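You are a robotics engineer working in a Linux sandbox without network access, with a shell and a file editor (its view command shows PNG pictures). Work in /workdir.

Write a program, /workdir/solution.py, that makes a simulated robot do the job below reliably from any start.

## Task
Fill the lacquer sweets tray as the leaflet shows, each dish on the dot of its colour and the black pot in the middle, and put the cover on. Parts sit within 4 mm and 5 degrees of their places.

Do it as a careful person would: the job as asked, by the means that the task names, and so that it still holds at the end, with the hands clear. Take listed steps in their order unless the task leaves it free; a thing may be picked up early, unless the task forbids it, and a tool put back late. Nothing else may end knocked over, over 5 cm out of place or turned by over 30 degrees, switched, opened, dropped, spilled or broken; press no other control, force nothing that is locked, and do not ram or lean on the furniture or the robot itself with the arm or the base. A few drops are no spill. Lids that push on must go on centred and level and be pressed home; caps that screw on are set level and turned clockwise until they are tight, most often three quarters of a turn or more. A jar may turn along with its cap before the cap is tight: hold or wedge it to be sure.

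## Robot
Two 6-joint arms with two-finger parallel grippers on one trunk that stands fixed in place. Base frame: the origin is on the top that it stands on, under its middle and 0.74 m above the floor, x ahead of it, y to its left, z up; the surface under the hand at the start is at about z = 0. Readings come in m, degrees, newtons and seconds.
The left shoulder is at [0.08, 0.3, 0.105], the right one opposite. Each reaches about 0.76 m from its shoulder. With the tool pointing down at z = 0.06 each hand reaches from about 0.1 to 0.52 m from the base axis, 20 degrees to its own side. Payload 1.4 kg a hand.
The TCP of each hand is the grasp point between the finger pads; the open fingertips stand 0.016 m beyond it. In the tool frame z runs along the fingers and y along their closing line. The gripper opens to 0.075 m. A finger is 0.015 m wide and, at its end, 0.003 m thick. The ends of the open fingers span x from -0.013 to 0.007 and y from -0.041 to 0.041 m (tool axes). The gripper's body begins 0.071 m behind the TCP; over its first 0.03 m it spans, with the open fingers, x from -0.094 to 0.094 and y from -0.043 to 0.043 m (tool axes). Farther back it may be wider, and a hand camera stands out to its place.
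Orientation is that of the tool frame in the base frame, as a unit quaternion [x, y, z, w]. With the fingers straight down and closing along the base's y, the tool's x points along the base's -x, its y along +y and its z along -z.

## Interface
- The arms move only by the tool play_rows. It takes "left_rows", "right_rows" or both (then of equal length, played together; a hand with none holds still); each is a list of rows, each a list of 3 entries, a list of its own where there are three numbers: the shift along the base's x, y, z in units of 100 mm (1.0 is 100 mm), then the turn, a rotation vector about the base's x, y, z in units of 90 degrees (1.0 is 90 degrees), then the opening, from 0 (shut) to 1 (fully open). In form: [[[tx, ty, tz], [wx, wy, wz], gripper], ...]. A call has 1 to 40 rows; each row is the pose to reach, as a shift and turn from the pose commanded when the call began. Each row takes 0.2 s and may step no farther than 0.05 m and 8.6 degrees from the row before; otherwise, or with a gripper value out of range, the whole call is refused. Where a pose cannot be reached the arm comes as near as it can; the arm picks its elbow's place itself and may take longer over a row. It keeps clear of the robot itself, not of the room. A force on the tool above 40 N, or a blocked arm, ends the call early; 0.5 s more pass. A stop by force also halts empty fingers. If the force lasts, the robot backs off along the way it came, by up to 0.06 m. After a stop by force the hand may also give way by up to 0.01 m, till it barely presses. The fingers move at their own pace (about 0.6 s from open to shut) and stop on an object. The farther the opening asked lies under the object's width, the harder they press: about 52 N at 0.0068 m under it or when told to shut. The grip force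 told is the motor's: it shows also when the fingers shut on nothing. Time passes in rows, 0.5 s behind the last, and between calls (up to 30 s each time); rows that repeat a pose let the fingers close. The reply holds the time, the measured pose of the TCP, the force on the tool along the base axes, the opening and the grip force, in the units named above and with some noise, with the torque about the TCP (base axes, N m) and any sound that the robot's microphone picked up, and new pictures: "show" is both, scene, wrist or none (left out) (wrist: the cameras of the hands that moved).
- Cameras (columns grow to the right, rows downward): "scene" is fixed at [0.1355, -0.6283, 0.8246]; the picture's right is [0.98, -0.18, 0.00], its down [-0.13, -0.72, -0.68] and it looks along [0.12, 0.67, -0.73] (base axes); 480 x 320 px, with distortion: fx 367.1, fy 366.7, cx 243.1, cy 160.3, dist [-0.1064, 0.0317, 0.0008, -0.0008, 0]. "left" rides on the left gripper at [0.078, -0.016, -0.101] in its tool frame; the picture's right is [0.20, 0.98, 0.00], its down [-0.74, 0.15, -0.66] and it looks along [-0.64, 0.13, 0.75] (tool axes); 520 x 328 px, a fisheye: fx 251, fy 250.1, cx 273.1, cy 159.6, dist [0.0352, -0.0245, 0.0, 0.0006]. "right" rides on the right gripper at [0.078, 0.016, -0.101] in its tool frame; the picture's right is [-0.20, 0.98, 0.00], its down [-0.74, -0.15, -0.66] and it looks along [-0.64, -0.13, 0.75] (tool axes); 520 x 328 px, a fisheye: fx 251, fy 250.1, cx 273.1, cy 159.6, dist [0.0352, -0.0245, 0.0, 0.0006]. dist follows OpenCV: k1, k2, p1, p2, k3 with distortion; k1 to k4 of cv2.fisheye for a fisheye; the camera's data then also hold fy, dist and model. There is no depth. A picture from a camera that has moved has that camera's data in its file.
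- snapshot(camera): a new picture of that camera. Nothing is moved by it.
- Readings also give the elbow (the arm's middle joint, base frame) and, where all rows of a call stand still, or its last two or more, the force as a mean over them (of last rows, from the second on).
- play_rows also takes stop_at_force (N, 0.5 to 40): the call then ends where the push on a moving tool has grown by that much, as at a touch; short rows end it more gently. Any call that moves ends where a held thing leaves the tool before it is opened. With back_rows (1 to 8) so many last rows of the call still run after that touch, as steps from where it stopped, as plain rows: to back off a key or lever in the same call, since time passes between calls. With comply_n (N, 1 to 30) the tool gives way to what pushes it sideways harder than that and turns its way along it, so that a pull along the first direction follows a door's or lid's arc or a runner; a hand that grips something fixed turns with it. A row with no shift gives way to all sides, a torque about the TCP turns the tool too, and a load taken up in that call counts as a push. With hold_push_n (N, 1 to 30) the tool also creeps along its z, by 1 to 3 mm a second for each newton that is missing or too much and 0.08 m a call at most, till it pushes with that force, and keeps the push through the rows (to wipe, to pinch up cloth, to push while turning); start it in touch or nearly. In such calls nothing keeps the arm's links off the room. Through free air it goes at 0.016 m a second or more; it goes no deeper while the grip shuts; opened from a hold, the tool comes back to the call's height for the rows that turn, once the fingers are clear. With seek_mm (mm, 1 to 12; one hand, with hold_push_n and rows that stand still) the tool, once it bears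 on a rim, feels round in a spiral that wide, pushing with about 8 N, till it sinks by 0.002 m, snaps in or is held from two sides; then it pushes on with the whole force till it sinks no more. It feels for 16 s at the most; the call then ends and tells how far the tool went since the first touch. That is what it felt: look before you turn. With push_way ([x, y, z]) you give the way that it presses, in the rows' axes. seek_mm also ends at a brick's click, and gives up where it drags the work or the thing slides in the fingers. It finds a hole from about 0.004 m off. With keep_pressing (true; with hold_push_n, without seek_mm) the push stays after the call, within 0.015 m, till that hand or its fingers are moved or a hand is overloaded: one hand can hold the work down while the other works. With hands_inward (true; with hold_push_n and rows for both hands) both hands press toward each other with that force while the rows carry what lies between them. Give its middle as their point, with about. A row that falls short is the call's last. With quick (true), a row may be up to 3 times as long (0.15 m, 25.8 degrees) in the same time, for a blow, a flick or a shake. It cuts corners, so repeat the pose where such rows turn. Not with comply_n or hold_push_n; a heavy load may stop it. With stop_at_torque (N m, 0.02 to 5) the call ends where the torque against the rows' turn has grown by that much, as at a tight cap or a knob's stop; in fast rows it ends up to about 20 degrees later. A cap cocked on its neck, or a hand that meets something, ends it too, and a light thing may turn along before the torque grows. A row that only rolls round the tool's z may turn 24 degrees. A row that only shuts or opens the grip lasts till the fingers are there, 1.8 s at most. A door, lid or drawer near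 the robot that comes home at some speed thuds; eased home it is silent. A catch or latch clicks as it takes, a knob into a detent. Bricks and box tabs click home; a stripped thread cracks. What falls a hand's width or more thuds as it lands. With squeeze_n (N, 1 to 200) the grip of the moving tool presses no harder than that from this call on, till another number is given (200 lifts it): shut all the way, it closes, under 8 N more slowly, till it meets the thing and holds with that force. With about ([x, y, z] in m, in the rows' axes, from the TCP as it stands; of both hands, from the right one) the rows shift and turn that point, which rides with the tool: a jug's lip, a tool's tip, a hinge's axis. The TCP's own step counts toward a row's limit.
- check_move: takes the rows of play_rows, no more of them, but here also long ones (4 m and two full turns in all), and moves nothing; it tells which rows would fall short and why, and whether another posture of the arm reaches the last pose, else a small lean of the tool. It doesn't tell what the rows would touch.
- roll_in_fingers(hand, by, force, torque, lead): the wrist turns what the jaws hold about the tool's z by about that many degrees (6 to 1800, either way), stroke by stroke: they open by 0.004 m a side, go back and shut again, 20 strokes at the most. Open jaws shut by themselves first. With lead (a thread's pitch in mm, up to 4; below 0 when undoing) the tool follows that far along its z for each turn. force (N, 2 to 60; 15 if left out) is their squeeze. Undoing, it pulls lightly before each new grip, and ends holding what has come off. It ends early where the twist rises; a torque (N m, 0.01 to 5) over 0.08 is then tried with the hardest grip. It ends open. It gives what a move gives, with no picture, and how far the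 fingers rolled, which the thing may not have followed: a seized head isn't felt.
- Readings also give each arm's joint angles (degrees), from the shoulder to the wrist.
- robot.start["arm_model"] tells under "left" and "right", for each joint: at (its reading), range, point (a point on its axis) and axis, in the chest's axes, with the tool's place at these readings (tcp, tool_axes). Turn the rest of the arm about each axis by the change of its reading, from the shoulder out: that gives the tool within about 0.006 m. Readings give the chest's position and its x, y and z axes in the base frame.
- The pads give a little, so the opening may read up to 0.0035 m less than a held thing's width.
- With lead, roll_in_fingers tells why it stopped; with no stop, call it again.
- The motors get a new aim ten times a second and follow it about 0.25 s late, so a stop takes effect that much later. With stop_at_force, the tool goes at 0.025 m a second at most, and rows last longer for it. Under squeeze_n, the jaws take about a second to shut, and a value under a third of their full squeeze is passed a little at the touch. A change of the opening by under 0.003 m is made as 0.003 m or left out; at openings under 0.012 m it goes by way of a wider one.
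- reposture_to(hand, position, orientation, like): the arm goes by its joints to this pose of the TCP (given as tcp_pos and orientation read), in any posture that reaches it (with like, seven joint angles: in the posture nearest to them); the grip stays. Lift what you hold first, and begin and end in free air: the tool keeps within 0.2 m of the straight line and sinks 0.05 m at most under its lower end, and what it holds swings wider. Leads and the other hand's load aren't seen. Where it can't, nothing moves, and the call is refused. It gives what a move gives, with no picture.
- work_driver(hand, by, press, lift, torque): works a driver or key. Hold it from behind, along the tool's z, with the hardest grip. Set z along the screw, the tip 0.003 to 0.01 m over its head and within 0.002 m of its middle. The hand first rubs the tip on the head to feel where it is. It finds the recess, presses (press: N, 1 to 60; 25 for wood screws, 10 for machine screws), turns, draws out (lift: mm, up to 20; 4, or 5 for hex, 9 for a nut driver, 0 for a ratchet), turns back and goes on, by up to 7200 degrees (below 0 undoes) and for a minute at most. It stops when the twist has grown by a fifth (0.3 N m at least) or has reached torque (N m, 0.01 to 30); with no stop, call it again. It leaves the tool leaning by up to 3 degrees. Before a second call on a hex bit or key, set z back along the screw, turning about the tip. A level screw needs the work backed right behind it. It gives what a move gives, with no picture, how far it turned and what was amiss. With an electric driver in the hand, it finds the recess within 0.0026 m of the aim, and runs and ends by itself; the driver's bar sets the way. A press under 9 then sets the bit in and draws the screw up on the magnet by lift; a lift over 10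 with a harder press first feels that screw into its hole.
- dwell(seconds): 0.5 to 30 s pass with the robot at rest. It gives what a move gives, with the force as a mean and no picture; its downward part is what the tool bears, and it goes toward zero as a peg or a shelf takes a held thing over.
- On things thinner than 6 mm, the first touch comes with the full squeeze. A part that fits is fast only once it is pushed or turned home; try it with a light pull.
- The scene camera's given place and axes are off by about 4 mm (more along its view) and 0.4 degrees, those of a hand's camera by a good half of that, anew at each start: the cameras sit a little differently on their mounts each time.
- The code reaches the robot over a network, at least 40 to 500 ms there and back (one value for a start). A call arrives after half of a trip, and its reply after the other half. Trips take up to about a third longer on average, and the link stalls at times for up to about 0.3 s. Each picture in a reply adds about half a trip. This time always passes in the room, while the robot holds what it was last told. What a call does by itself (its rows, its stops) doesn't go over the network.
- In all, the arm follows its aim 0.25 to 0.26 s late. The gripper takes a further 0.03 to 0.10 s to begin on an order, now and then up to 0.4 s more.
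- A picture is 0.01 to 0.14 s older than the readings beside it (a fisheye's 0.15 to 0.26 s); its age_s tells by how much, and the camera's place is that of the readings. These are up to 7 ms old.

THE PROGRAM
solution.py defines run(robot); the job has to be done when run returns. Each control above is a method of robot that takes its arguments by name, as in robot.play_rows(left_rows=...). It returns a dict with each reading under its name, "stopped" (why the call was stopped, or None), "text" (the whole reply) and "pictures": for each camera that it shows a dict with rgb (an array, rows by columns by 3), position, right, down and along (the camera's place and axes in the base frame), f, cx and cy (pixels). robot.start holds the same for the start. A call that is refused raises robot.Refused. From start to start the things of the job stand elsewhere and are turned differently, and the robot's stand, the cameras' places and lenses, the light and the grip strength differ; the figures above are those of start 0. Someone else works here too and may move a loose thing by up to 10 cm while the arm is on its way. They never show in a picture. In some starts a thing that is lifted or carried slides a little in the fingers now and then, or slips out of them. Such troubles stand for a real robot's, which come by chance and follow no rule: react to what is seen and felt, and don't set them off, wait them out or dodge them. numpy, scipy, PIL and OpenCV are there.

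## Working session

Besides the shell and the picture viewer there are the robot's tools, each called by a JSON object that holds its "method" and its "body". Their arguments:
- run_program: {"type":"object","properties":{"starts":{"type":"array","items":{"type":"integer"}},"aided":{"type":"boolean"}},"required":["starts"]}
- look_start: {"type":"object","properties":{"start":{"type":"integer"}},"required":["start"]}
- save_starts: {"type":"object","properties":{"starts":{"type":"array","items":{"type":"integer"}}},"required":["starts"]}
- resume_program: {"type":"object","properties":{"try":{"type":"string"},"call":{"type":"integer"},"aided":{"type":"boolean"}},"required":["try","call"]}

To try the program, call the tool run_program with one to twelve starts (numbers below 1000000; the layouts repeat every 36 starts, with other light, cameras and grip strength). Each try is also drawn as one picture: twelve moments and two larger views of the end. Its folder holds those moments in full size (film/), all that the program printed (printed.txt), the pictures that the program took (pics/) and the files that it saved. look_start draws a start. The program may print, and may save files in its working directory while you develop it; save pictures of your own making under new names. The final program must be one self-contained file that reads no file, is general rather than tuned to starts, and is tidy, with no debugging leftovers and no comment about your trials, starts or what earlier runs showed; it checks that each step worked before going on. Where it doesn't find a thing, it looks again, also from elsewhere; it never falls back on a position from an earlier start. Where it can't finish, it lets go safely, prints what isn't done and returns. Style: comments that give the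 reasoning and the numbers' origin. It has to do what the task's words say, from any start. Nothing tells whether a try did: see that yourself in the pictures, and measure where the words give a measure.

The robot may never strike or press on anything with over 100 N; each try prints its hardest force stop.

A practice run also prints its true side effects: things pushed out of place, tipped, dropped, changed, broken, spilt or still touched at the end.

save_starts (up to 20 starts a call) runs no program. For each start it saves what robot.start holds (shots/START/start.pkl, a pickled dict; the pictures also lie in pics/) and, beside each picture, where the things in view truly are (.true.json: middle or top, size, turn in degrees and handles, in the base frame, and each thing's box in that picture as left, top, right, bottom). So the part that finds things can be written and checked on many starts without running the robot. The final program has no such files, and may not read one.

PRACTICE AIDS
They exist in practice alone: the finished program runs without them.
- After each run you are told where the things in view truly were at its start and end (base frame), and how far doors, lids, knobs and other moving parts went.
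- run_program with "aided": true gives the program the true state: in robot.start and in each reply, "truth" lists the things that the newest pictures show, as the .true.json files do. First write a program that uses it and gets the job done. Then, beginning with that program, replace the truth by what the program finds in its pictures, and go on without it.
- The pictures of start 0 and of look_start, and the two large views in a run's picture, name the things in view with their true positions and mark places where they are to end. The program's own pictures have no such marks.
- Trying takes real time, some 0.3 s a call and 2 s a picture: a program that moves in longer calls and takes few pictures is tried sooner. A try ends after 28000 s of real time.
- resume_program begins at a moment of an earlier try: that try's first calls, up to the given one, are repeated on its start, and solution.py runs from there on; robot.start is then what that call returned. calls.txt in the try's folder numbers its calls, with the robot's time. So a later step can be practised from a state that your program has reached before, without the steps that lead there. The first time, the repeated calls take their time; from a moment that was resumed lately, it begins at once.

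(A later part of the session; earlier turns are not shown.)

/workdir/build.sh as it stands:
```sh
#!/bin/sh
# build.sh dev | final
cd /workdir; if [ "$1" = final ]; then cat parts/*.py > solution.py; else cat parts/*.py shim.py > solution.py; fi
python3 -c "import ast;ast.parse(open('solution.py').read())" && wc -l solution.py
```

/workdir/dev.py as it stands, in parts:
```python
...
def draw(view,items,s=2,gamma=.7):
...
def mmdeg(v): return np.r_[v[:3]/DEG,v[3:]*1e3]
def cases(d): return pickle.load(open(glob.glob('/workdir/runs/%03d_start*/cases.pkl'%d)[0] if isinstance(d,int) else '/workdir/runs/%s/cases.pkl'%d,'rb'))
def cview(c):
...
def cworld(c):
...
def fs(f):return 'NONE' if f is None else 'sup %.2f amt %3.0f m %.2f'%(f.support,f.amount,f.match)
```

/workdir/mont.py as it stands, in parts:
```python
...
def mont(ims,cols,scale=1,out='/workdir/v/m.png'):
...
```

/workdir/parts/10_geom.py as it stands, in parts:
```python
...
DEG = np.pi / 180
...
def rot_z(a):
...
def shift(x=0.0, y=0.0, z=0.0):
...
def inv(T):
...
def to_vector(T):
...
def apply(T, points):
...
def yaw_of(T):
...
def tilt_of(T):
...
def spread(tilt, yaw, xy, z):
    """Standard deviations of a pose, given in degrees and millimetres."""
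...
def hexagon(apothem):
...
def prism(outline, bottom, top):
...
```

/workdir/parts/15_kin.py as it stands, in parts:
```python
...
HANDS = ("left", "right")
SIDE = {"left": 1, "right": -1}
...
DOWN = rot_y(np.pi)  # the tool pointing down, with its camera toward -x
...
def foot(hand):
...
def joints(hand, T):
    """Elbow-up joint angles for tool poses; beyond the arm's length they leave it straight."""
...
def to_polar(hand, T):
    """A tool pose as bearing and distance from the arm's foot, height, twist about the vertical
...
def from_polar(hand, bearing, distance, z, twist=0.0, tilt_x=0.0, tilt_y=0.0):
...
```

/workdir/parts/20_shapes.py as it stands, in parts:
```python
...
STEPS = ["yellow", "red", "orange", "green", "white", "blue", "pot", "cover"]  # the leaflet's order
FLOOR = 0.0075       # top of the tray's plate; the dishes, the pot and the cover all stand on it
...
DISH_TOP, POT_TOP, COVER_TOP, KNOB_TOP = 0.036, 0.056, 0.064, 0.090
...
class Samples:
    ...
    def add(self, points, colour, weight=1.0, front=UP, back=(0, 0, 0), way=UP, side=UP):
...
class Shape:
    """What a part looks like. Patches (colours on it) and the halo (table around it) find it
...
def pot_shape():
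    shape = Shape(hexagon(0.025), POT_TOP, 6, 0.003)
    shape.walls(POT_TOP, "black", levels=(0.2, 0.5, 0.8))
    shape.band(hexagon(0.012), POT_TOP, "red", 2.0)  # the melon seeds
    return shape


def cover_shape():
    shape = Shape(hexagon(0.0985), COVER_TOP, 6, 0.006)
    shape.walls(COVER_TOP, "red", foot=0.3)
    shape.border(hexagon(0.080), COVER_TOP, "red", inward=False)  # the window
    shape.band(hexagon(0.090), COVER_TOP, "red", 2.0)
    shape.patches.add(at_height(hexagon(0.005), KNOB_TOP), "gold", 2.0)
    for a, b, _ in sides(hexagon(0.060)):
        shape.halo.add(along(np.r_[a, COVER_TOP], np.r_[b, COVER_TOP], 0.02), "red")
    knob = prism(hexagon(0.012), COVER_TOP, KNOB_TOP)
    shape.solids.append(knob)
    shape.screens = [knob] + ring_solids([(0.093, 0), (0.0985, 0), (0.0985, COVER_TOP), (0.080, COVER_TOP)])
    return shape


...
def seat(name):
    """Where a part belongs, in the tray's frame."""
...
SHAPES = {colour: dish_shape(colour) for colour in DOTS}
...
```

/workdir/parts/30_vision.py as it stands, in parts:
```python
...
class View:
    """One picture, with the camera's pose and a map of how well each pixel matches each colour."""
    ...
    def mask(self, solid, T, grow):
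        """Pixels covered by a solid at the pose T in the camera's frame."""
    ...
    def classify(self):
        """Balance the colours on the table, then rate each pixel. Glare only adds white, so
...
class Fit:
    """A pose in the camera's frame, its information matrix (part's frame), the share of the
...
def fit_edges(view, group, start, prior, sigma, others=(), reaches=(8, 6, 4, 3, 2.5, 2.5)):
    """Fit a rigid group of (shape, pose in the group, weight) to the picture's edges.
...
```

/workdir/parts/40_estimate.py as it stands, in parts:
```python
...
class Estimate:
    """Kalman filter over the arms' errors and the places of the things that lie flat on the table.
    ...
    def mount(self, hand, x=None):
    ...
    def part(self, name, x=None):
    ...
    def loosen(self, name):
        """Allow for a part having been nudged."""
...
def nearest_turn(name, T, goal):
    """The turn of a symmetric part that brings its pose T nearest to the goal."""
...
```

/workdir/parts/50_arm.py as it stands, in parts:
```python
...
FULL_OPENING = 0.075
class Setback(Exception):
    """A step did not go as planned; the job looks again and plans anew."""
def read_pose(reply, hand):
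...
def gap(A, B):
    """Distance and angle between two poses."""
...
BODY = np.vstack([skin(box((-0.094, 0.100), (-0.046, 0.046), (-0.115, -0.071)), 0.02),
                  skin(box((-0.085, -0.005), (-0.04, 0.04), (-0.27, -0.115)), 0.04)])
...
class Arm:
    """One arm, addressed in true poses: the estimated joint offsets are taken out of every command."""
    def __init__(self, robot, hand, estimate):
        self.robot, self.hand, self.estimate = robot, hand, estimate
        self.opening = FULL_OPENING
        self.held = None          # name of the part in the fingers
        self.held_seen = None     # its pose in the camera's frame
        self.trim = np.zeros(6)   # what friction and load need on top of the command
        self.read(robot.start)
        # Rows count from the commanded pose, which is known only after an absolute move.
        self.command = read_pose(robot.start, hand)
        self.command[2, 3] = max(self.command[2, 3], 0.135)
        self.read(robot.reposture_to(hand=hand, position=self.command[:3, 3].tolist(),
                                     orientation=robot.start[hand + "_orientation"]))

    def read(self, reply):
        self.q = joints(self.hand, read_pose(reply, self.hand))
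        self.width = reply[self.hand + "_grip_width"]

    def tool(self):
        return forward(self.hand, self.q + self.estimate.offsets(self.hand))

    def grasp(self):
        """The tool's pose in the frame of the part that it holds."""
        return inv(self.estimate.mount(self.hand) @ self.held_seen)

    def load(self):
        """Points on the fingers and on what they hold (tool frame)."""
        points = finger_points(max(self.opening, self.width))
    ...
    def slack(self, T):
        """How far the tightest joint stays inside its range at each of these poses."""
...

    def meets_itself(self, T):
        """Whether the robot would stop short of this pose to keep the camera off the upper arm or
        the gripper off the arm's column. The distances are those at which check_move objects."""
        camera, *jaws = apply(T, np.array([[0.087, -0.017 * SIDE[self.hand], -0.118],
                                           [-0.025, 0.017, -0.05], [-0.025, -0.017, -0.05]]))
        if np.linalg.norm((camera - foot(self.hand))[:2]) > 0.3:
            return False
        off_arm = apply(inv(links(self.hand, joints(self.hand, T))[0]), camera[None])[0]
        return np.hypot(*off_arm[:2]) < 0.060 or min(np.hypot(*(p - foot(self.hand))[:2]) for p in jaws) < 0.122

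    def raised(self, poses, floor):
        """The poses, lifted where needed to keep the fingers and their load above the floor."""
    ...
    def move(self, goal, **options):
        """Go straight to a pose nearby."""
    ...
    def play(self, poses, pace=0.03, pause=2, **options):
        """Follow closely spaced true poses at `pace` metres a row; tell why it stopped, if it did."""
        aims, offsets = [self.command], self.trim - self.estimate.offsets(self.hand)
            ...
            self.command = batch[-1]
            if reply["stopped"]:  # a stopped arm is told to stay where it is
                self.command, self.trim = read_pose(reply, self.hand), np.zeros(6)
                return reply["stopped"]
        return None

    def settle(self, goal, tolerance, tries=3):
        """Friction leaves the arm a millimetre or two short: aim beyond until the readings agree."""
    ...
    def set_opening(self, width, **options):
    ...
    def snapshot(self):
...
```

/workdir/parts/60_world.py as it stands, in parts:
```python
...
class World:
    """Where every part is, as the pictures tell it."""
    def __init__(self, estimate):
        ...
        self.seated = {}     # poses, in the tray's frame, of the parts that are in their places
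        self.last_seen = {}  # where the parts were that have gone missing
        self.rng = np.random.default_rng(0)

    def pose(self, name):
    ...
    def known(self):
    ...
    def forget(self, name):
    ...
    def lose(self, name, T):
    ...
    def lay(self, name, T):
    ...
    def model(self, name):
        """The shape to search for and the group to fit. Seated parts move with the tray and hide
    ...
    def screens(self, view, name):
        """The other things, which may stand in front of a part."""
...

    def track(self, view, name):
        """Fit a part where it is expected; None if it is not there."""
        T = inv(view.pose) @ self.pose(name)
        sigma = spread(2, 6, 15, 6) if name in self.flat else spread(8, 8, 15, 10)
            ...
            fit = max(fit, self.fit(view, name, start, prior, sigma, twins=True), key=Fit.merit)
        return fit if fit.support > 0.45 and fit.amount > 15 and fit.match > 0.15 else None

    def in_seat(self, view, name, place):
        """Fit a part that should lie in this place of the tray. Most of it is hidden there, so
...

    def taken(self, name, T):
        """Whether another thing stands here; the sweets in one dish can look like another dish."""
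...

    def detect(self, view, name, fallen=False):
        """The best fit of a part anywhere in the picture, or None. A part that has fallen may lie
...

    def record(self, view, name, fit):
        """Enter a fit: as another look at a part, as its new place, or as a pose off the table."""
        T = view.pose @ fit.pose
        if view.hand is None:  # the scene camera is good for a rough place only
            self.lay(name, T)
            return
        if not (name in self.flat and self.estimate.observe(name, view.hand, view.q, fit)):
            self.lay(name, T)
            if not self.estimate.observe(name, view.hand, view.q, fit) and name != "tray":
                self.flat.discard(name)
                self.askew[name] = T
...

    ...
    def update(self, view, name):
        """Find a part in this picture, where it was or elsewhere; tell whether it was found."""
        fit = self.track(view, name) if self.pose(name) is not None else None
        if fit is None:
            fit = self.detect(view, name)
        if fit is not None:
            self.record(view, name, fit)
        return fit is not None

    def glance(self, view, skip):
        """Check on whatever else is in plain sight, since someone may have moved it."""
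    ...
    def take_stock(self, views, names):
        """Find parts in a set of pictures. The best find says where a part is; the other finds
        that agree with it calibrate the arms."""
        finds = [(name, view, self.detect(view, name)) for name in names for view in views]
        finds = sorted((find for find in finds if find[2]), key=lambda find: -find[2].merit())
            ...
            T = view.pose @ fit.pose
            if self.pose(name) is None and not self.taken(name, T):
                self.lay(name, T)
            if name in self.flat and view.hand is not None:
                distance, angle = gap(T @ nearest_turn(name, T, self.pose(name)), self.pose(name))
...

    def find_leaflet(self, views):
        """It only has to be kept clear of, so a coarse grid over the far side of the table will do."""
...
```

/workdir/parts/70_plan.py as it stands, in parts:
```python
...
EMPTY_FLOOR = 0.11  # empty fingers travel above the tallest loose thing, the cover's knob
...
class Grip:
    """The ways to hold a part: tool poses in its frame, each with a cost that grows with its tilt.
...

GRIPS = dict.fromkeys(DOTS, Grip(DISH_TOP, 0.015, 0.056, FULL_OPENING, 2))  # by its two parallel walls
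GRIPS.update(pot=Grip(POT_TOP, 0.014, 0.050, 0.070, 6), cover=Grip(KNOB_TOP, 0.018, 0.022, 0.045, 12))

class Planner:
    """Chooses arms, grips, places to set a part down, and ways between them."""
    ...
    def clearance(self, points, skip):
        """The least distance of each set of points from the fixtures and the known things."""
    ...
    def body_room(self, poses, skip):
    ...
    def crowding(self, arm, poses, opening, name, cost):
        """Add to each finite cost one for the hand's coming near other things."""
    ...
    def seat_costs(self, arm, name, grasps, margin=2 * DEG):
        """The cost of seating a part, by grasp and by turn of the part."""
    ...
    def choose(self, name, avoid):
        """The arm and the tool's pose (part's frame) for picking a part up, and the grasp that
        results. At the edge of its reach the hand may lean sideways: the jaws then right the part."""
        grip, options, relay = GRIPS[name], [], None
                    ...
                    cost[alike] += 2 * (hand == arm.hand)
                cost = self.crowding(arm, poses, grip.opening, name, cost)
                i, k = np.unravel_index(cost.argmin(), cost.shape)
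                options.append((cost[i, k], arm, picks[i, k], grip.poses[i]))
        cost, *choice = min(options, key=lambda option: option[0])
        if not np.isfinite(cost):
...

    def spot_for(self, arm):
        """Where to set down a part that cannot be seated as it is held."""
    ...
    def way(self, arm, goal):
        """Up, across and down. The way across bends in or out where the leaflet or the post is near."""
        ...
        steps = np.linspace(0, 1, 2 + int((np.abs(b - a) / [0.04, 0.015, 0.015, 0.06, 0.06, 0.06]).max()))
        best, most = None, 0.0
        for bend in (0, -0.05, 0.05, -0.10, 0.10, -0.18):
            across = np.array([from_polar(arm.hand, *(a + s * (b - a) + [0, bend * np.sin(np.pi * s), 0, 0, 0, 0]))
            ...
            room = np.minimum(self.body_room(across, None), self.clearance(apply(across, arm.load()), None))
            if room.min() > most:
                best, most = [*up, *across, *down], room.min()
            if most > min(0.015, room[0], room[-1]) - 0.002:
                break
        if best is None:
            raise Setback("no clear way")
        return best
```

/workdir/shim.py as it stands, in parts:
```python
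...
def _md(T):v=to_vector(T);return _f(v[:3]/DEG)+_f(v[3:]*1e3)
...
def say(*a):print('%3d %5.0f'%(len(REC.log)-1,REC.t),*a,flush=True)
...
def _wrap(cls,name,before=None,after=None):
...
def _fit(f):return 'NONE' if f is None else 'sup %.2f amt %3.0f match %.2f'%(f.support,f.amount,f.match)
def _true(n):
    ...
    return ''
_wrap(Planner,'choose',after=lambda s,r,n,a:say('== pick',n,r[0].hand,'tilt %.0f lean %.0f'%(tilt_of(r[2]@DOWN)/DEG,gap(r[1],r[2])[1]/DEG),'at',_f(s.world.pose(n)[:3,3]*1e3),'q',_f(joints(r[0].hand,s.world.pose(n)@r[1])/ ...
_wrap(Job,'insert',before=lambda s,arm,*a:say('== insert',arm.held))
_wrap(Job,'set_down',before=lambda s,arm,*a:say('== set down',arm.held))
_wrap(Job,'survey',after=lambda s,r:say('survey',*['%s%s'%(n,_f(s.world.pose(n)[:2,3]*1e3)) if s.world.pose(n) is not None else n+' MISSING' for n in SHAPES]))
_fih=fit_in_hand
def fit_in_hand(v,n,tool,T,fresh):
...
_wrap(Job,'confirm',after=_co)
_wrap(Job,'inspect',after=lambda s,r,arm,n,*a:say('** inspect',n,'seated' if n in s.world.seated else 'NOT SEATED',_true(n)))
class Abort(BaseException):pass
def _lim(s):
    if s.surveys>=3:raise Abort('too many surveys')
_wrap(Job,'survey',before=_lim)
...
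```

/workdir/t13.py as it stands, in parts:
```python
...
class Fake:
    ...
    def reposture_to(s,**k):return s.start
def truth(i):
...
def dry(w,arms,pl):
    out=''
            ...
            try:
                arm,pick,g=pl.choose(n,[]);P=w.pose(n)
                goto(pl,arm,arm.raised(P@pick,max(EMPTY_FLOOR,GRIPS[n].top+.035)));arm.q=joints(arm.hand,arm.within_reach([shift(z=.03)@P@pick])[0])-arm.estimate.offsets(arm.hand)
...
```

```bash
cd /workdir && cat > t21.py <<'E'
exec(open('dev.py').read());C=cases('013_start3')
def carry(c):
    v=cview(c)
    if c['held']:
        v.carried=[(SHAPES[c['held']],c['held_seen'])]
        for s in SHAPES[c['held']].screens:v.open[v.mask(s,c['held_seen'],2)]=0
    return v
rng=np.random.default_rng(0);ims=[]
for i in (297,305,415,427):
    c=C[i];c['poses'].update({k:C[295]['poses'][k] for k in C[295]['poses'] if k!='cover'});v=carry(c);w=cworld(dict(c,flat={'tray'}));T=inv(v.pose)@w.pose('tray')
    shape,group=w.model('tray')
    for wt,ws in ((1,.3),(1,1),(.3,1),(0.001,1)):
        g=[(s,p,wt if k==0 else ws) for k,(s,p,_) in enumerate(group)]
        f=fit_edges(v,g,T,T,spread(2,6,15,6),v.carried)
        wrong=[]
        for k in range(8):
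            a=rng.uniform(0,7);S=f.pose@shift(.03*np.cos(a),.03*np.sin(a))@rot_z(rng.normal()*.3);wrong.append(fit_edges(v,g,S,S,spread(2,6,15,6),v.carried).support)
        print(i,wt,ws,fs(f),mmdeg(to_vector(inv(T)@f.pose)),'wrong',np.array(wrong))
    print([ (n,'%.2f'%fit_edges(v,[gg],f.pose,f.pose,spread(.01,.01,.01,.01),v.carried+[(s,f.pose@p) for s,p,_ in group if s is not gg[0]]).support) for n,gg in zip(['tray',*w.seated],group)])
    if i in (297,427): ims.append(draw(v,[],2.5)[:520,250:1100])
mont(ims,2)
E
python3 t21.py
```

```text
297 1 0.3 sup 0.35 amt  77 m 0.00 [ 0.46  0.14 -0.19 -2.04  1.52  3.29] wrong [ 0.05  0.14  0.04  0.06  0.08  0.03  0.13  0.04]
297 1 1 sup 0.37 amt 232 m 0.00 [ 0.28  0.29 -0.27 -2.29  1.20  3.97] wrong [ 0.10  0.06  0.05  0.05  0.10  0.04  0.06  0.08]
297 0.3 1 sup 0.38 amt 226 m 0.00 [ 0.14  0.45 -0.32 -2.47  1.00  4.24] wrong [ 0.08  0.04  0.10  0.06  0.07  0.06  0.08  0.06]
297 0.001 1 sup 0.39 amt 223 m 0.00 [ 0.06  0.53 -0.31 -2.54  0.93  4.32] wrong [ 0.06  0.04  0.06  0.07  0.06  0.06  0.09  0.05]
[('tray', '0.21'), ('red', '0.44'), ('yellow', '0.79'), ('green', '0.24'), ('orange', '0.25'), ('blue', '0.16'), ('white', '0.23'), ('pot', '0.14')]
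305 1 0.3 sup 0.33 amt  72 m 0.00 [ 0.25 -0.19 -0.26 -1.90  1.56  2.56] wrong [ 0.10  0.06  0.04  0.06  0.07  0.17  0.07  0.05]
305 1 1 sup 0.35 amt 217 m 0.00 [ 0.15  0.07 -0.38 -2.23  1.19  3.19] wrong [ 0.07  0.05  0.09  0.05  0.05  0.05  0.06  0.04]
305 0.3 1 sup 0.36 amt 210 m 0.00 [ 0.01  0.25 -0.42 -2.42  1.00  3.50] wrong [ 0.06  0.05  0.08  0.05  0.05  0.07  0.11  0.08]
305 0.001 1 sup 0.37 amt 212 m 0.00 [-0.10  0.33 -0.45 -2.50  0.86  3.67] wrong [ 0.08  0.08  0.05  0.07  0.05  0.12  0.05  0.05]
[('tray', '0.16'), ('red', '0.40'), ('yellow', '0.77'), ('green', '0.18'), ('orange', '0.27'), ('blue', '0.16'), ('white', '0.16'), ('pot', '0.08')]
415 1 0.3 sup 0.31 amt  68 m 0.00 [-0.12 -0.41 -0.33 -3.49 -0.87  3.39] wrong [ 0.12  0.08  0.05  0.05  0.05  0.05  0.08  0.04]
415 1 1 sup 0.35 amt 235 m 0.00 [ 0.95 -0.04 -0.21 -3.89 -0.64  3.78] wrong [ 0.08  0.12  0.07  0.04  0.03  0.04  0.07  0.11]
415 0.3 1 sup 0.35 amt 214 m 0.00 [ 0.93  0.20 -0.20 -4.10 -0.68  3.82] wrong [ 0.09  0.10  0.04  0.05  0.08  0.05  0.04  0.07]
415 0.001 1 sup 0.35 amt 206 m 0.00 [ 0.91  0.28 -0.22 -4.19 -0.73  3.87] wrong [ 0.05  0.04  0.06  0.13  0.04  0.08  0.07  0.10]
[('tray', '0.47'), ('red', '0.43'), ('yellow', '0.71'), ('green', '0.15'), ('orange', '0.25'), ('blue', '0.13'), ('white', '0.34'), ('pot', '0.14')]
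427 1 0.3 sup 0.44 amt 124 m 0.00 [ 0.63 -0.69 -0.29 -3.40  0.32  1.40] wrong [ 0.09  0.05  0.16  0.05  0.06  0.05  0.09  0.05]
427 1 1 sup 0.39 amt 268 m 0.00 [ 0.65 -0.59 -0.30 -3.62  0.09  2.22] wrong [ 0.08  0.13  0.04  0.04  0.05  0.12  0.12  0.05]
427 0.3 1 sup 0.36 amt 224 m 0.00 [ 0.73 -0.32 -0.27 -3.94 -0.09  2.95] wrong [ 0.09  0.06  0.07  0.07  0.07  0.06  0.08  0.07]
427 0.001 1 sup 0.35 amt 210 m 0.00 [ 1.05  0.18 -0.17 -4.36 -0.11  3.34] wrong [ 0.04  0.06  0.06  0.07  0.07  0.07  0.11  0.11]
[('tray', '0.45'), ('red', '0.36'), ('yellow', '0.75'), ('green', '0.21'), ('orange', '0.28'), ('blue', '0.14'), ('white', '0.41'), ('pot', '0.10')]
```

View /workdir/v/m.png

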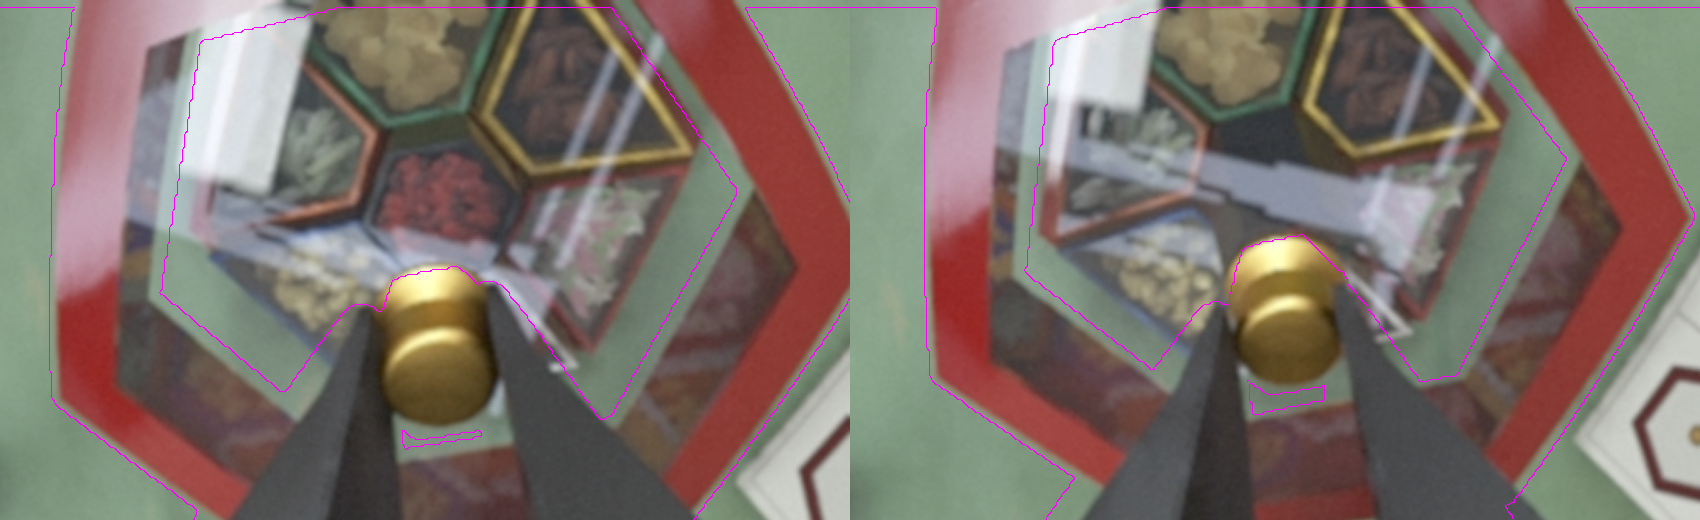

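```bash
cd /workdir && cp -r parts parts_v1 && python3 - <<'E'
import re
def sub(f,a,b,n=1):
    s=open(f).read();assert s.count(a)>=1,(f,a);assert n==0 or s.count(a)==n,(f,a,s.count(a));open(f,'w').write(s.replace(a,b))
f='parts/20_shapes.py'
sub(f,'Shape(hexagon(0.025), POT_TOP, 6, 0.003)','Shape(hexagon(0.025), POT_TOP, 6, 0.002)')
sub(f,'prism(hexagon(0.012), COVER_TOP, KNOB_TOP)','prism(hexagon(0.013), COVER_TOP, KNOB_TOP)')
f='parts/50_arm.py'
sub(f,'''        self.read(robot.start)
        # Rows count from the commanded pose, which is known only after an absolute move.
        self.command = read_pose(robot.start, hand)
        self.command[2, 3] = max(self.command[2, 3], 0.135)
        self.read(robot.reposture_to(hand=hand, position=self.command[:3, 3].tolist(),
                                     orientation=robot.start[hand + "_orientation"]))

    def read(self, reply):
        self.q = joints(self.hand, read_pose(reply, self.hand))
        self.width = reply[self.hand + "_grip_width"]
''','''        self.read(robot.start)
        self.command = read_pose(robot.start, hand)
        self.adrift = True        # whether `command` is only a guess from the readings

    def read(self, reply):
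        self.q = joints(self.hand, read_pose(reply, self.hand))
        self.width, self.posture = reply[self.hand + "_grip_width"], list(reply[self.hand + "_joint angles"])

    def anchor(self):
        """Rows count from the commanded pose, which is known exactly only after an absolute move."""
        if self.adrift:
            quaternion = Rotation.from_matrix(self.command[:3, :3]).as_quat()
            self.read(self.robot.reposture_to(hand=self.hand, position=self.command[:3, 3].tolist(),
                                              orientation=quaternion.tolist(), like=self.posture))
            self.adrift = False

    def has_dropped(self):
        """The pads give by up to 3.5 mm; jaws that close twice as far have lost their part."""
        return self.held is not None and self.width < GRIPS[self.held].width - 0.007
''')
sub(f,'''    def meets_itself(self, T):
        """Whether the robot would stop short of this pose to keep the camera off the upper arm or
        the gripper off the arm's column. The distances are those at which check_move objects."""
        camera, *jaws''','''    def meets_itself(self, T):
        """Whether the robot would stop short of this pose to keep the arm off the post, the gripper
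        off either arm's column or the camera off the upper arm. The distances are those at which
        check_move objects."""
        bearing, distance = to_polar(self.hand, T)[:2]
        other_foot = foot(self.hand)[:2] * [1, -1]
        if -SIDE[self.hand] * bearing > 80 * DEG and distance > 0.25:
            return True
        if np.linalg.norm(apply(T, BODY)[:, :2] - other_foot, axis=1).min() < 0.08:
            return True
        camera, *jaws''')
sub(f,'''            if reply["stopped"]:  # a stopped arm is told to stay where it is
                self.command, self.trim = read_pose(reply, self.hand), np.zeros(6)
                return reply["stopped"]
        return None
''','''            stopped = reply["stopped"] or next((key for key in reply if "out of reach" in key), "")
            if stopped:  # the arm is then told to stay about where it is
                self.command, self.trim, self.adrift = read_pose(reply, self.hand), np.zeros(6), True
            if self.held is not None and "left the tool" in stopped or self.has_dropped():
                raise Setback("it slipped out of the fingers")
            if stopped:
                return stopped
        return None
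''')

f='parts/60_world.py'
sub(f,'''        self.last_seen = {}  # where the parts were that have gone missing
''','''        self.last_seen = {}  # where the parts were that have gone missing
        self.fallen = set()  # parts that may have come to lie on or against something
''')
sub(f,'''    def track(self, view, name):
        """Fit a part where it is expected; None if it is not there."""
''','''    def veiled(self, view, name):
        """Whether a part is seen through the cover's window, whose glare hides half of its edges."""
        middle = (inv(view.pose) @ self.pose(name))[:3, 3]
        return any(shape is SHAPES["cover"] and np.linalg.norm((inv(T) @ np.r_[middle, 1])[:2]) < 0.09
                   for shape, T in self.screens(view, name))

    def track(self, view, name):
        """Fit a part where it is expected; None if it is not there."""
''')
sub(f,'''        return fit if fit.support > 0.45 and fit.amount > 15 and fit.match > 0.15 else None
''','''        share = 0.5 if self.veiled(view, name) else 1.0
        return fit if fit.support > 0.45 * share and fit.match > 0.15 * share and fit.amount > 15 else None
''')
sub(f,'''    def taken(self, name, T):''','''    def check_seat(self, view, name):
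        """Count a part as seated only if the picture shows it so. On the floor between the ribs it
        is within 2 mm of its place; perched on a rib or the rim, it is higher or tilts by over 4 degrees."""
        place = seat(name) @ nearest_turn(name, self.pose("tray") @ seat(name), self.pose(name))
        fit = self.in_seat(view, name, place)
        if fit is None:
            self.lose(name, self.pose(name))
            return
        self.forget(name)
        off = to_vector(inv(self.pose("tray") @ place) @ view.pose @ fit.pose)
        if np.hypot(*off[3:5]) < 0.0035 and off[5] < 0.004 and np.abs(off[:3]).max() < 4 * DEG:
            self.seated[name] = place
        else:
            self.askew[name] = view.pose @ fit.pose

    def taken(self, name, T):''')
sub(f,'''            self.lay(name, T)
            return
        if not (name in self.flat''','''            self.lay(name, T)
            return
        if name in self.fallen and self.taken(name, T):
            self.forget(name)
            self.askew[name] = T
        elif not (name in self.flat''')
sub(f,'''        if fit is None:
            fit = self.detect(view, name)
        if fit is not None:
            self.record(view, name, fit)
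        return fit is not None
''','''        fit = fit or self.find(view, name)
        if fit is not None:
            self.record(view, name, fit)
        return fit is not None
''')
sub(f,'''    def record(self, view, name, fit):''','''    def find(self, view, name):
        fits = [self.detect(view, name), self.detect(view, name, fallen=True) if name in self.fallen else None]
        return max(filter(None, fits), key=Fit.merit, default=None)

    def record(self, view, name, fit):''')
sub(f,'''(name, view, self.detect(view, name))''','''(name, view, self.find(view, name))''')
sub(f,'''            if self.pose(name) is None and not self.taken(name, T):
                self.lay(name, T)
''','''            if self.pose(name) is None and name in self.fallen:
                self.askew[name] = T
            elif self.pose(name) is None and not self.taken(name, T):
                self.lay(name, T)
''')
sub(f,'''        if view.hand is None:  # the scene camera is good for a rough place only
            self.lay(name, T)
            return
''','')

f='parts/70_plan.py'
sub(f,'Grip(DISH_TOP, 0.015,','Grip(DISH_TOP, 0.017,')
sub(f,'pot=Grip(POT_TOP, 0.014, 0.050, 0.070, 6), cover=Grip(KNOB_TOP, 0.018, 0.022, 0.045, 12)','pot=Grip(POT_TOP, 0.016, 0.050, 0.070, 6), cover=Grip(KNOB_TOP, 0.021, 0.026, 0.050, 12)')
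sub(f,'''        """The arm and the tool's pose (part's frame) for picking a part up, and the grasp that
        results. At''','''        """The arm, the opening and the tool's pose (part's frame) for picking a part up, and the
        grasp that results. At''')
sub(f,'''                cost = self.crowding(arm, poses, grip.opening, name, cost)
                i, k = np.unravel_index(cost.argmin(), cost.shape)
                options.append((cost[i, k], arm, picks[i, k], grip.poses[i]))
''','''                for opening, risk in ((grip.opening, 0), (grip.release, 1 + (leans / (2 * DEG)) ** 2)):
                    total = self.crowding(arm, poses, opening, name, cost + risk)
                    i, k = np.unravel_index(total.argmin(), total.shape)
                    options.append((total[i, k], arm, opening, picks[i, k], grip.poses[i]))
''')
sub(f,'''        best, most = None, 0.0
''','''        best, most = None, -np.inf
''')
sub(f,'''            if room.min() > most:
                best, most = [*up, *across, *down], room.min()
            if most > min(0.015, room[0], room[-1]) - 0.002:
                break
        if best is None:
''','''            if room.min() > most:
                best, most, ends = [*up, *across, *down], room.min(), min(room[0], room[-1])
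            if most > min(0.015, ends) - 0.002:
                break
        if best is None or most < min(0, ends - 0.002):
''')
E
cat > parts/80_job.py <<'E'
# ---------------------------------------------------------------- the job

# Bearing (degrees, toward the arm's own side) and distance of the places from which each hand
# looks over the table. The last is also where it waits, with its elbow out of the other arm's way.
LOOKOUTS = [(0, 0.33), (-40, 0.32), (-70, 0.16), (-25, 0.16), (20, 0.16), (65, 0.16), (40, 0.31)]
LOOKOUT_HEIGHT = 0.15
SQUEEZE = 30   # N; firm on rigid lacquer, and well under the gripper's most
TOUCH = 15     # N; above the joints' friction, which also shows as force
ATTEMPTS = 14  # per part; a relay, a slip or a part that was moved each take one


class Missing(Exception):
    """A thing is not to be seen from anywhere."""


class Job:
    def __init__(self, robot):
        self.robot = robot
        mounts = {hand: inv(read_pose(robot.start, hand)) @ View(robot.start["pictures"][hand]).read
                  for hand in HANDS}
        self.estimate = Estimate(mounts)
        self.arms = [Arm(robot, hand, self.estimate) for hand in HANDS]
        self.world = World(self.estimate)
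        self.planner = Planner(self.world, self.arms)
        self.troubles = (Setback, robot.Refused)
        self.working = list(self.arms)  # the arms that are not parked
        self.tried = []                 # the grips tried on the present part where it now lies

    # ------------------------------------------------------------ getting about

    def follow(self, arm, goal):
        arm.trim = np.zeros(6)
        stopped = arm.play(self.planner.way(arm, goal))
        if stopped:
            raise Setback(stopped)
        arm.anchor()

    def park(self, arm):
        if arm in self.working:
            bearing, distance = LOOKOUTS[-1]
            self.follow(arm, from_polar(arm.hand, SIDE[arm.hand] * bearing * DEG, distance, LOOKOUT_HEIGHT))
            self.working.remove(arm)

    def travel(self, arm, goal):
        """Only one arm at a time is over the table."""
        for other in self.arms:
            if other is not arm:
                self.park(other)
        self.working = [arm]
        self.follow(arm, goal)

    def approach(self, arm, goal, tolerance):
        stopped = arm.move(goal, pace=0.015)
        if stopped:
            raise Setback(stopped)
        arm.settle(goal, tolerance)

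    # ------------------------------------------------------------ looking

    def look(self, arm, fresh=False):
        """A picture from the hand, which also measures anew how a part sits in the fingers."""
        view = arm.snapshot()
        if arm.held is not None:
            fit = fit_in_hand(view, arm.held, inv(self.estimate.mount(arm.hand)), arm.held_seen, fresh)
            if fit.support > 0.3:
                arm.held_seen = fit.pose
            view.carried = [(SHAPES[arm.held], arm.held_seen)]
            for solid in SHAPES[arm.held].screens:
                view.open[view.mask(solid, arm.held_seen, 2)] = 0
        return view

    def look_round(self, arm, places):
        """Pictures from above the table, from those of these bearings and distances that can be reached."""
        for bearing, distance in places:
            goal = from_polar(arm.hand, bearing, distance, LOOKOUT_HEIGHT)
            if not arm.meets_itself(goal) and self.planner.body_room(goal, None) > 0.01:
                arm.opening = FULL_OPENING
                self.travel(arm, goal)
                yield self.look(arm)

    def survey(self, turn):
        """Look over the whole table for what is missing, with the bearings turned by so many degrees."""
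        views = []
        for arm in self.arms:
            if arm.held is None:
                views += self.look_round(arm, [(SIDE[arm.hand] * (a + turn) * DEG, r) for a, r in LOOKOUTS])
        views.append(View(self.robot.snapshot(camera="scene")["pictures"]["scene"]).classify())
        present = {*self.world.known(), *self.world.seated, *(arm.held for arm in self.arms)}
        self.world.take_stock(views, [name for name in ("tray", "cover") if name not in present])
        if "leaflet" not in present:
            self.world.find_leaflet(views)
        self.world.take_stock(views, [name for name in STEPS[:-1] if name not in present])

    def locate(self, name):
        """Look for a missing part with an empty hand: round where it was last, then everywhere."""
        world = self.world
        if world.pose(name) is not None:
            return
        self.tried = []
        if name in world.last_seen:
            near = world.last_seen[name]
            arm = min((arm for arm in self.arms if arm.held is None),
                      key=lambda arm: to_polar(arm.hand, near)[1] + 0.1 * (arm not in self.working))
            bearing, distance = to_polar(arm.hand, near)[:2]
            # The camera sees best what lies 5 to 10 cm beyond the fingers.
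            places = [(bearing + aside / max(distance, 0.2), np.clip(distance - short, 0.14, 0.42))
                      for short, aside in ((0.07, 0), (0.17, 0), (0.10, 0.10), (0.10, -0.10), (-0.03, 0))]
            for view in self.look_round(arm, places):
                world.glance(view, [])
                if world.update(view, name):
                    if name in world.fallen and gap(world.pose("tray") @ seat(name), world.pose(name))[0] < 0.01:
                        world.check_seat(view, name)  # it may have dropped right into its place
                    if world.pose(name) is not None:
                        return
        for turn in (0, 17, -12):
            self.survey(turn)
            if world.pose(name) is not None:
                return
        raise Missing(f"the {name} is nowhere to be seen")

    def confirm(self, arm, name, planned):
        """Look at a part that a plan relies on; give its pose, turned to match the planned one."""
        view = self.look(arm)
        if not self.world.update(view, name):
            self.world.lose(name, planned)
            raise Setback(f"the {name} is no longer there")
        self.world.glance(view, [name])
        T = self.world.pose(name)
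        T = T @ nearest_turn(name, T, planned)
        distance, angle = gap(T, planned)
        if distance > 0.025 or angle > 12 * DEG:
            self.tried = []
            raise Setback(f"the {name} has moved")
        return T

    # ------------------------------------------------------------ handling

    def pick(self, name):
        grip, T = GRIPS[name], self.world.pose(name)
        arm, arm.opening, pick, grasp = self.planner.choose(name, self.tried)
        self.tried.append((arm.hand, grasp))

        def above(height):
            return T @ arm.raised(pick, grip.top + height)

        self.travel(arm, arm.raised(above(0.035), EMPTY_FLOOR))
        for height, tolerance in ((0.012, 0.003), (0.006, 0.002)):
            T = self.confirm(arm, name, T)
            if arm.slack(T @ pick) < 0:
                raise Setback("the grip is out of reach")
            self.approach(arm, above(height), tolerance)
        if arm.move(T @ pick, pace=0.005, stop_at_force=TOUCH):
            raise Setback("the fingers met something on the way down")
        arm.settle(T @ pick, 0.0015)
        if gap(arm.tool(), T @ pick)[0] > 0.005:
            raise Setback("the fingers did not get to the grip")
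        arm.set_opening(0, squeeze_n=SQUEEZE)
        if abs(arm.width - grip.width) > 0.005:
            raise Setback("the fingers did not close on the part")
        arm.held, arm.held_seen = name, inv(grasp @ self.estimate.mount(arm.hand))
        self.world.lose(name, T)
        self.approach(arm, shift(z=0.03) @ arm.tool(), 0.01)
        self.look(arm, fresh=True)
        return arm

    def let_go(self, arm):
        """Open just enough, since neighbours are near, and rise straight up."""
        name, T = arm.held, arm.tool() @ inv(arm.grasp())
        arm.set_opening(GRIPS[name].release)
        arm.held = None
        self.world.askew[name] = T
        self.approach(arm, arm.raised(arm.tool(), T[2, 3] + GRIPS[name].top + 0.035), 0.01)

    def set_down(self, arm):
        """Put the part on a free place on the table, to be taken anew."""
        name, spot = arm.held, self.planner.spot_for(arm)
        self.travel(arm, shift(z=0.05) @ spot @ arm.grasp())
        self.world.glance(self.look(arm), [])
        if self.planner.clearance(apply(spot, SHAPES[name].solids[0].corners), name) < 0.005:
            raise Setback("something has been put where the part was to go")
        self.approach(arm, shift(z=0.012) @ spot @ arm.grasp(), 0.002)
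        arm.move(shift(z=-0.004) @ spot @ arm.grasp(), pace=0.005, stop_at_force=TOUCH)
        self.let_go(arm)
        self.world.lay(name, self.world.pose(name))
        self.world.update(self.look(arm), name)

    def insert(self, arm, turn):
        """Lower the part into its place in steps. The part and the tray show in the same picture,
        so the arm's own errors drop out of the comparison."""
        name, tray = arm.held, self.world.pose("tray")

        def above(height):
            return shift(z=height) @ tray @ seat(name) @ rot_z(2 * np.pi * turn / SHAPES[name].turns) @ arm.grasp()

        self.travel(arm, above(0.07))
        # First over the neighbours' tops, then just over the rim, then down; if it lands on
        # something, it goes back up and down again.
        for height, tolerance in [(0.045, 0.0015), (0.021, 0.001)] + 3 * [(0.018, 0.0007)]:
            tray = self.confirm(arm, "tray", tray)
            if (arm.tool() @ inv(arm.grasp()))[2, 3] < FLOOR + 0.004:
                break
            if not np.isfinite(self.planner.seat_costs(arm, name, arm.grasp()[None], -1 * DEG)[0, turn]):
                raise Setback("the place cannot be reached with this grip")
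            self.approach(arm, above(height), tolerance)
            if height < 0.02:
                arm.move(above(-0.002), pace=0.005, stop_at_force=TOUCH)
                self.estimate.loosen("tray")
        self.let_go(arm)
        self.estimate.loosen("tray")
        self.world.fallen.add(name)
        view = self.look(arm)
        self.world.update(view, "tray")
        self.world.check_seat(view, name)

    def regroup(self):
        """After a setback: find out whether the fingers still hold their part, and loosen empty ones."""
        for arm in self.working:
            if arm.held is not None:
                arm.read(self.robot.dwell(seconds=1))  # the jaws take a moment to close on nothing
            if arm.has_dropped():
                self.world.lose(arm.held, arm.tool() @ inv(arm.grasp()))
                self.world.fallen.add(arm.held)
                arm.held = None
            if arm.held is None and arm.opening == 0:
                arm.set_opening(arm.width + 0.012)

    def holder(self):
        return next((arm for arm in self.arms if arm.held is not None), None)

    def bring(self, name):
        """Get one part into its place, planning anew after each setback; tell whether it is there."""
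        self.tried, insertions = [], 0
        for _ in range(ATTEMPTS):
            try:
                self.locate("tray")
                if self.holder() is None:
                    self.locate(name)
                    if name in self.world.seated:
                        break
                    self.pick(name)
                    insertions = 0
                arm = self.holder()
                costs = self.planner.seat_costs(arm, name, arm.grasp()[None], 0)[0]
                if np.isfinite(costs).any() and insertions < 3:
                    insertions += 1
                    self.insert(arm, costs.argmin())
                else:
                    self.set_down(arm)
            except self.troubles as trouble:
                print(f"{name}: {trouble}")
                self.regroup()
            if name in self.world.seated:
                break
        return name in self.world.seated

    def withdraw(self):
        """Put down what is still in a hand, and take both hands away."""
        for _ in range(4):
            try:
                if self.holder() is not None:
                    self.set_down(self.holder())
                for arm in self.arms:
                    self.park(arm)
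                return
            except self.troubles as trouble:
                print(f"withdrawing: {trouble}")
                self.regroup()

    def do(self):
        try:
            for name in STEPS:
                if not self.bring(name):
                    break
        except Missing as missing:
            print(missing)
        self.withdraw()
        undone = [name for name in STEPS if name not in self.world.seated]
        print("Not in place: " + ", ".join(undone) if undone else "The tray is filled and covered.")


def run(robot):
    Job(robot).do()
E
python3 - <<'E'
def sub(f,a,b,n=1):
    s=open(f).read();assert s.count(a)>=1,(f,a);assert n==0 or s.count(a)==n,(f,a,s.count(a));open(f,'w').write(s.replace(a,b))
f='/workdir/shim.py'
sub(f,"'tilt %.0f lean %.0f'%(tilt_of(r[2]@DOWN)/DEG,gap(r[1],r[2])[1]/DEG)","'tilt %.0f lean %.0f open %.0f'%(tilt_of(r[3]@DOWN)/DEG,gap(r[2],r[3])[1]/DEG,r[1]*1e3)")
sub(f,"s.world.pose(n)@r[1])","s.world.pose(n)@r[2])")
sub(f,"after=lambda s,r:say('survey'","after=lambda s,r,t:say('survey'")
sub(f,"_wrap(Job,'inspect',after=lambda s,r,arm,n,*a:say('** inspect',n,'seated' if n in s.world.seated else 'NOT SEATED',_true(n)))","_wrap(World,'check_seat',after=lambda s,r,v,n:say('** inspect',n,'seated' if n in s.seated else 'NOT SEATED',_true(n)))\n_wrap(World,'detect',after=lambda s,r,v,n,fallen=False:SV[0] or say('   detect',n,fallen,_fit(r),'' if r is None else _md(v.pose@r.pose)))\nSV=[0,0]\n_wrap(World,'take_stock',before=lambda *a:SV.__setitem__(0,1),after=lambda *a:SV.__setitem__(0,0))")
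sub(f,"""def _lim(s):
    if s.surveys>=3:raise""","""def _lim(s,t):
    SV[1]+=1
    if SV[1]>3:raise""")
f='/workdir/t13.py'
sub(f,"arm,pick,g=pl.choose(n,[])","arm,_,pick,g=pl.choose(n,[])")
E
./build.sh dev && time python3 t13.py 0 1 2 3 4 5 6 7
```

```text
1701 solution.py
 0  4s  | l-5 l0 | l0 | l0 | l0 | l0 | r0 | l-20 | r-20
 1  7s  | l-15 | l0 | l0 l0 | l0 l0 ?white | l0 | l0 | r-15 l0
 2  6s  | FAIL yellow: no grip reaches both the part and its place | l0 | l10 | l-15 l0 | l0 | l-5 | l0 | l-35
 3  4s  | l-5 | l-10 | l0 l0 | l0 | l15 | r0 | r-15 | r-10
 4  4s  | l0 l0 | l-5 | l0 | l0 | l0 | r0 | l0 | r-20
 5  3s  | l0 | l0 | l-10 | l0 l-5 | l-10 | r-25 | l-10 | r-25
 6  5s  | r0 | l-10 | l-35 | l0 r-10 | l5 | r0 l-15 | l-20 | r-15
 7  6s  | l0 | l15 | l5L5 | l0 | l0 | l-10 | l5 | r10 l0
real	0m40.319s
user	0m39.691s
sys	0m0.584s
```

```bash
cd /workdir && cat > t22.py <<'E'
import sys;sys.argv=sys.argv[:1];__name__='x';exec(open('t13.py').read())
for i in range(36):
    tp=truth(i)
    for n,T in tp.items():
        if T[0,3]<.13: print(i,n,T[:2,3],'%.0f'%(yaw_of(T)/DEG),[('%.0f %.2f'%(to_polar(h,T)[0]/DEG,to_polar(h,T)[1])) for h in HANDS])
E
python3 t22.py; grep -n "check_move" t*.py | head
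```

```text
0 blue [ 0.07 -0.15] 24 ['-89 0.45', '87 0.15']
1 orange [ 0.13  0.49] -142 ['71 0.20', '85 0.79']
2 yellow [ 0.10  0.03] -96 ['-81 0.28', '82 0.33']
5 orange [ 0.13  0.10] 168 ['-71 0.21', '80 0.41']
6 yellow [ 0.12 -0.12] -41 ['-82 0.42', '72 0.19']
6 pot [ 0.10  0.11] -161 ['-78 0.19', '84 0.41']
7 green [ 0.12  0.50] 147 ['75 0.21', '86 0.80']
8 blue [ 0.09 -0.09] 168 ['-85 0.39', '81 0.21']
11 blue [ 0.12  0.05] -113 ['-77 0.25', '81 0.36']
11 white [ 0.10  0.47] -1 ['79 0.18', '87 0.77']
13 red [ 0.13  0.09] -91 ['-72 0.22', '80 0.39']
14 red [ 0.12  0.06] -105 ['-75 0.25', '80 0.37']
15 white [ 0.09  0.11] -6 ['-81 0.19', '86 0.41']
20 white [ 0.12  0.11] 96 ['-73 0.20', '82 0.41']
21 white [ 0.07  0.11] 85 ['-88 0.19', '89 0.41']
22 white [ 0.08  0.11] -78 ['-83 0.19', '87 0.41']
23 white [ 0.09  0.47] 12 ['81 0.17', '88 0.77']
26 green [ 0.13  0.46] -67 ['67 0.17', '85 0.76']
27 green [ 0.04  0.13] -65 ['-97 0.17', '93 0.43']
```

```bash
cd /workdir && tail -45 runs/010_start16/solution.py; head -c 1500 runs/010_start16/printed.txt; ls runs/010_start16
```

```text
exec(open('/workdir/dev.py').read().replace('from mont import mont',''))
def run(robot):
    h='right';C=from_polar(h,0,.25,.12)
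    robot.reposture_to(hand=h,position=C[:3,3].tolist(),orientation=Rotation.from_matrix(C[:3,:3]).as_quat().tolist())
    out=[]
    for z in (.036,.06,.09,.125):
      for tw in range(-120,121,15):
        for tilt in (-30,-15,0,15,30,45):
            rs=np.arange(.24,.045,-.01)
            Ts=[shift(*foot(h)[:2],z)@shift(r)@rot_z(tw*DEG)@rot_y(tilt*DEG)@DOWN for r in rs]
            rows=[[((T[:3,3]-C[:3,3])*10).tolist(),(to_vector(T@inv(C))[:3]/(np.pi/2)).tolist(),1] for T in Ts]
            r=robot.check_move(right_rows=rows);out.append((z,tw,tilt,rs,Ts,{k:v for k,v in r.items() if k!='pictures'}))
    pickle.dump(out,open('log.pkl','wb'))
    pass
calls.txt
film
film.png
log.pkl
pics
printed.txt
solution.py
```

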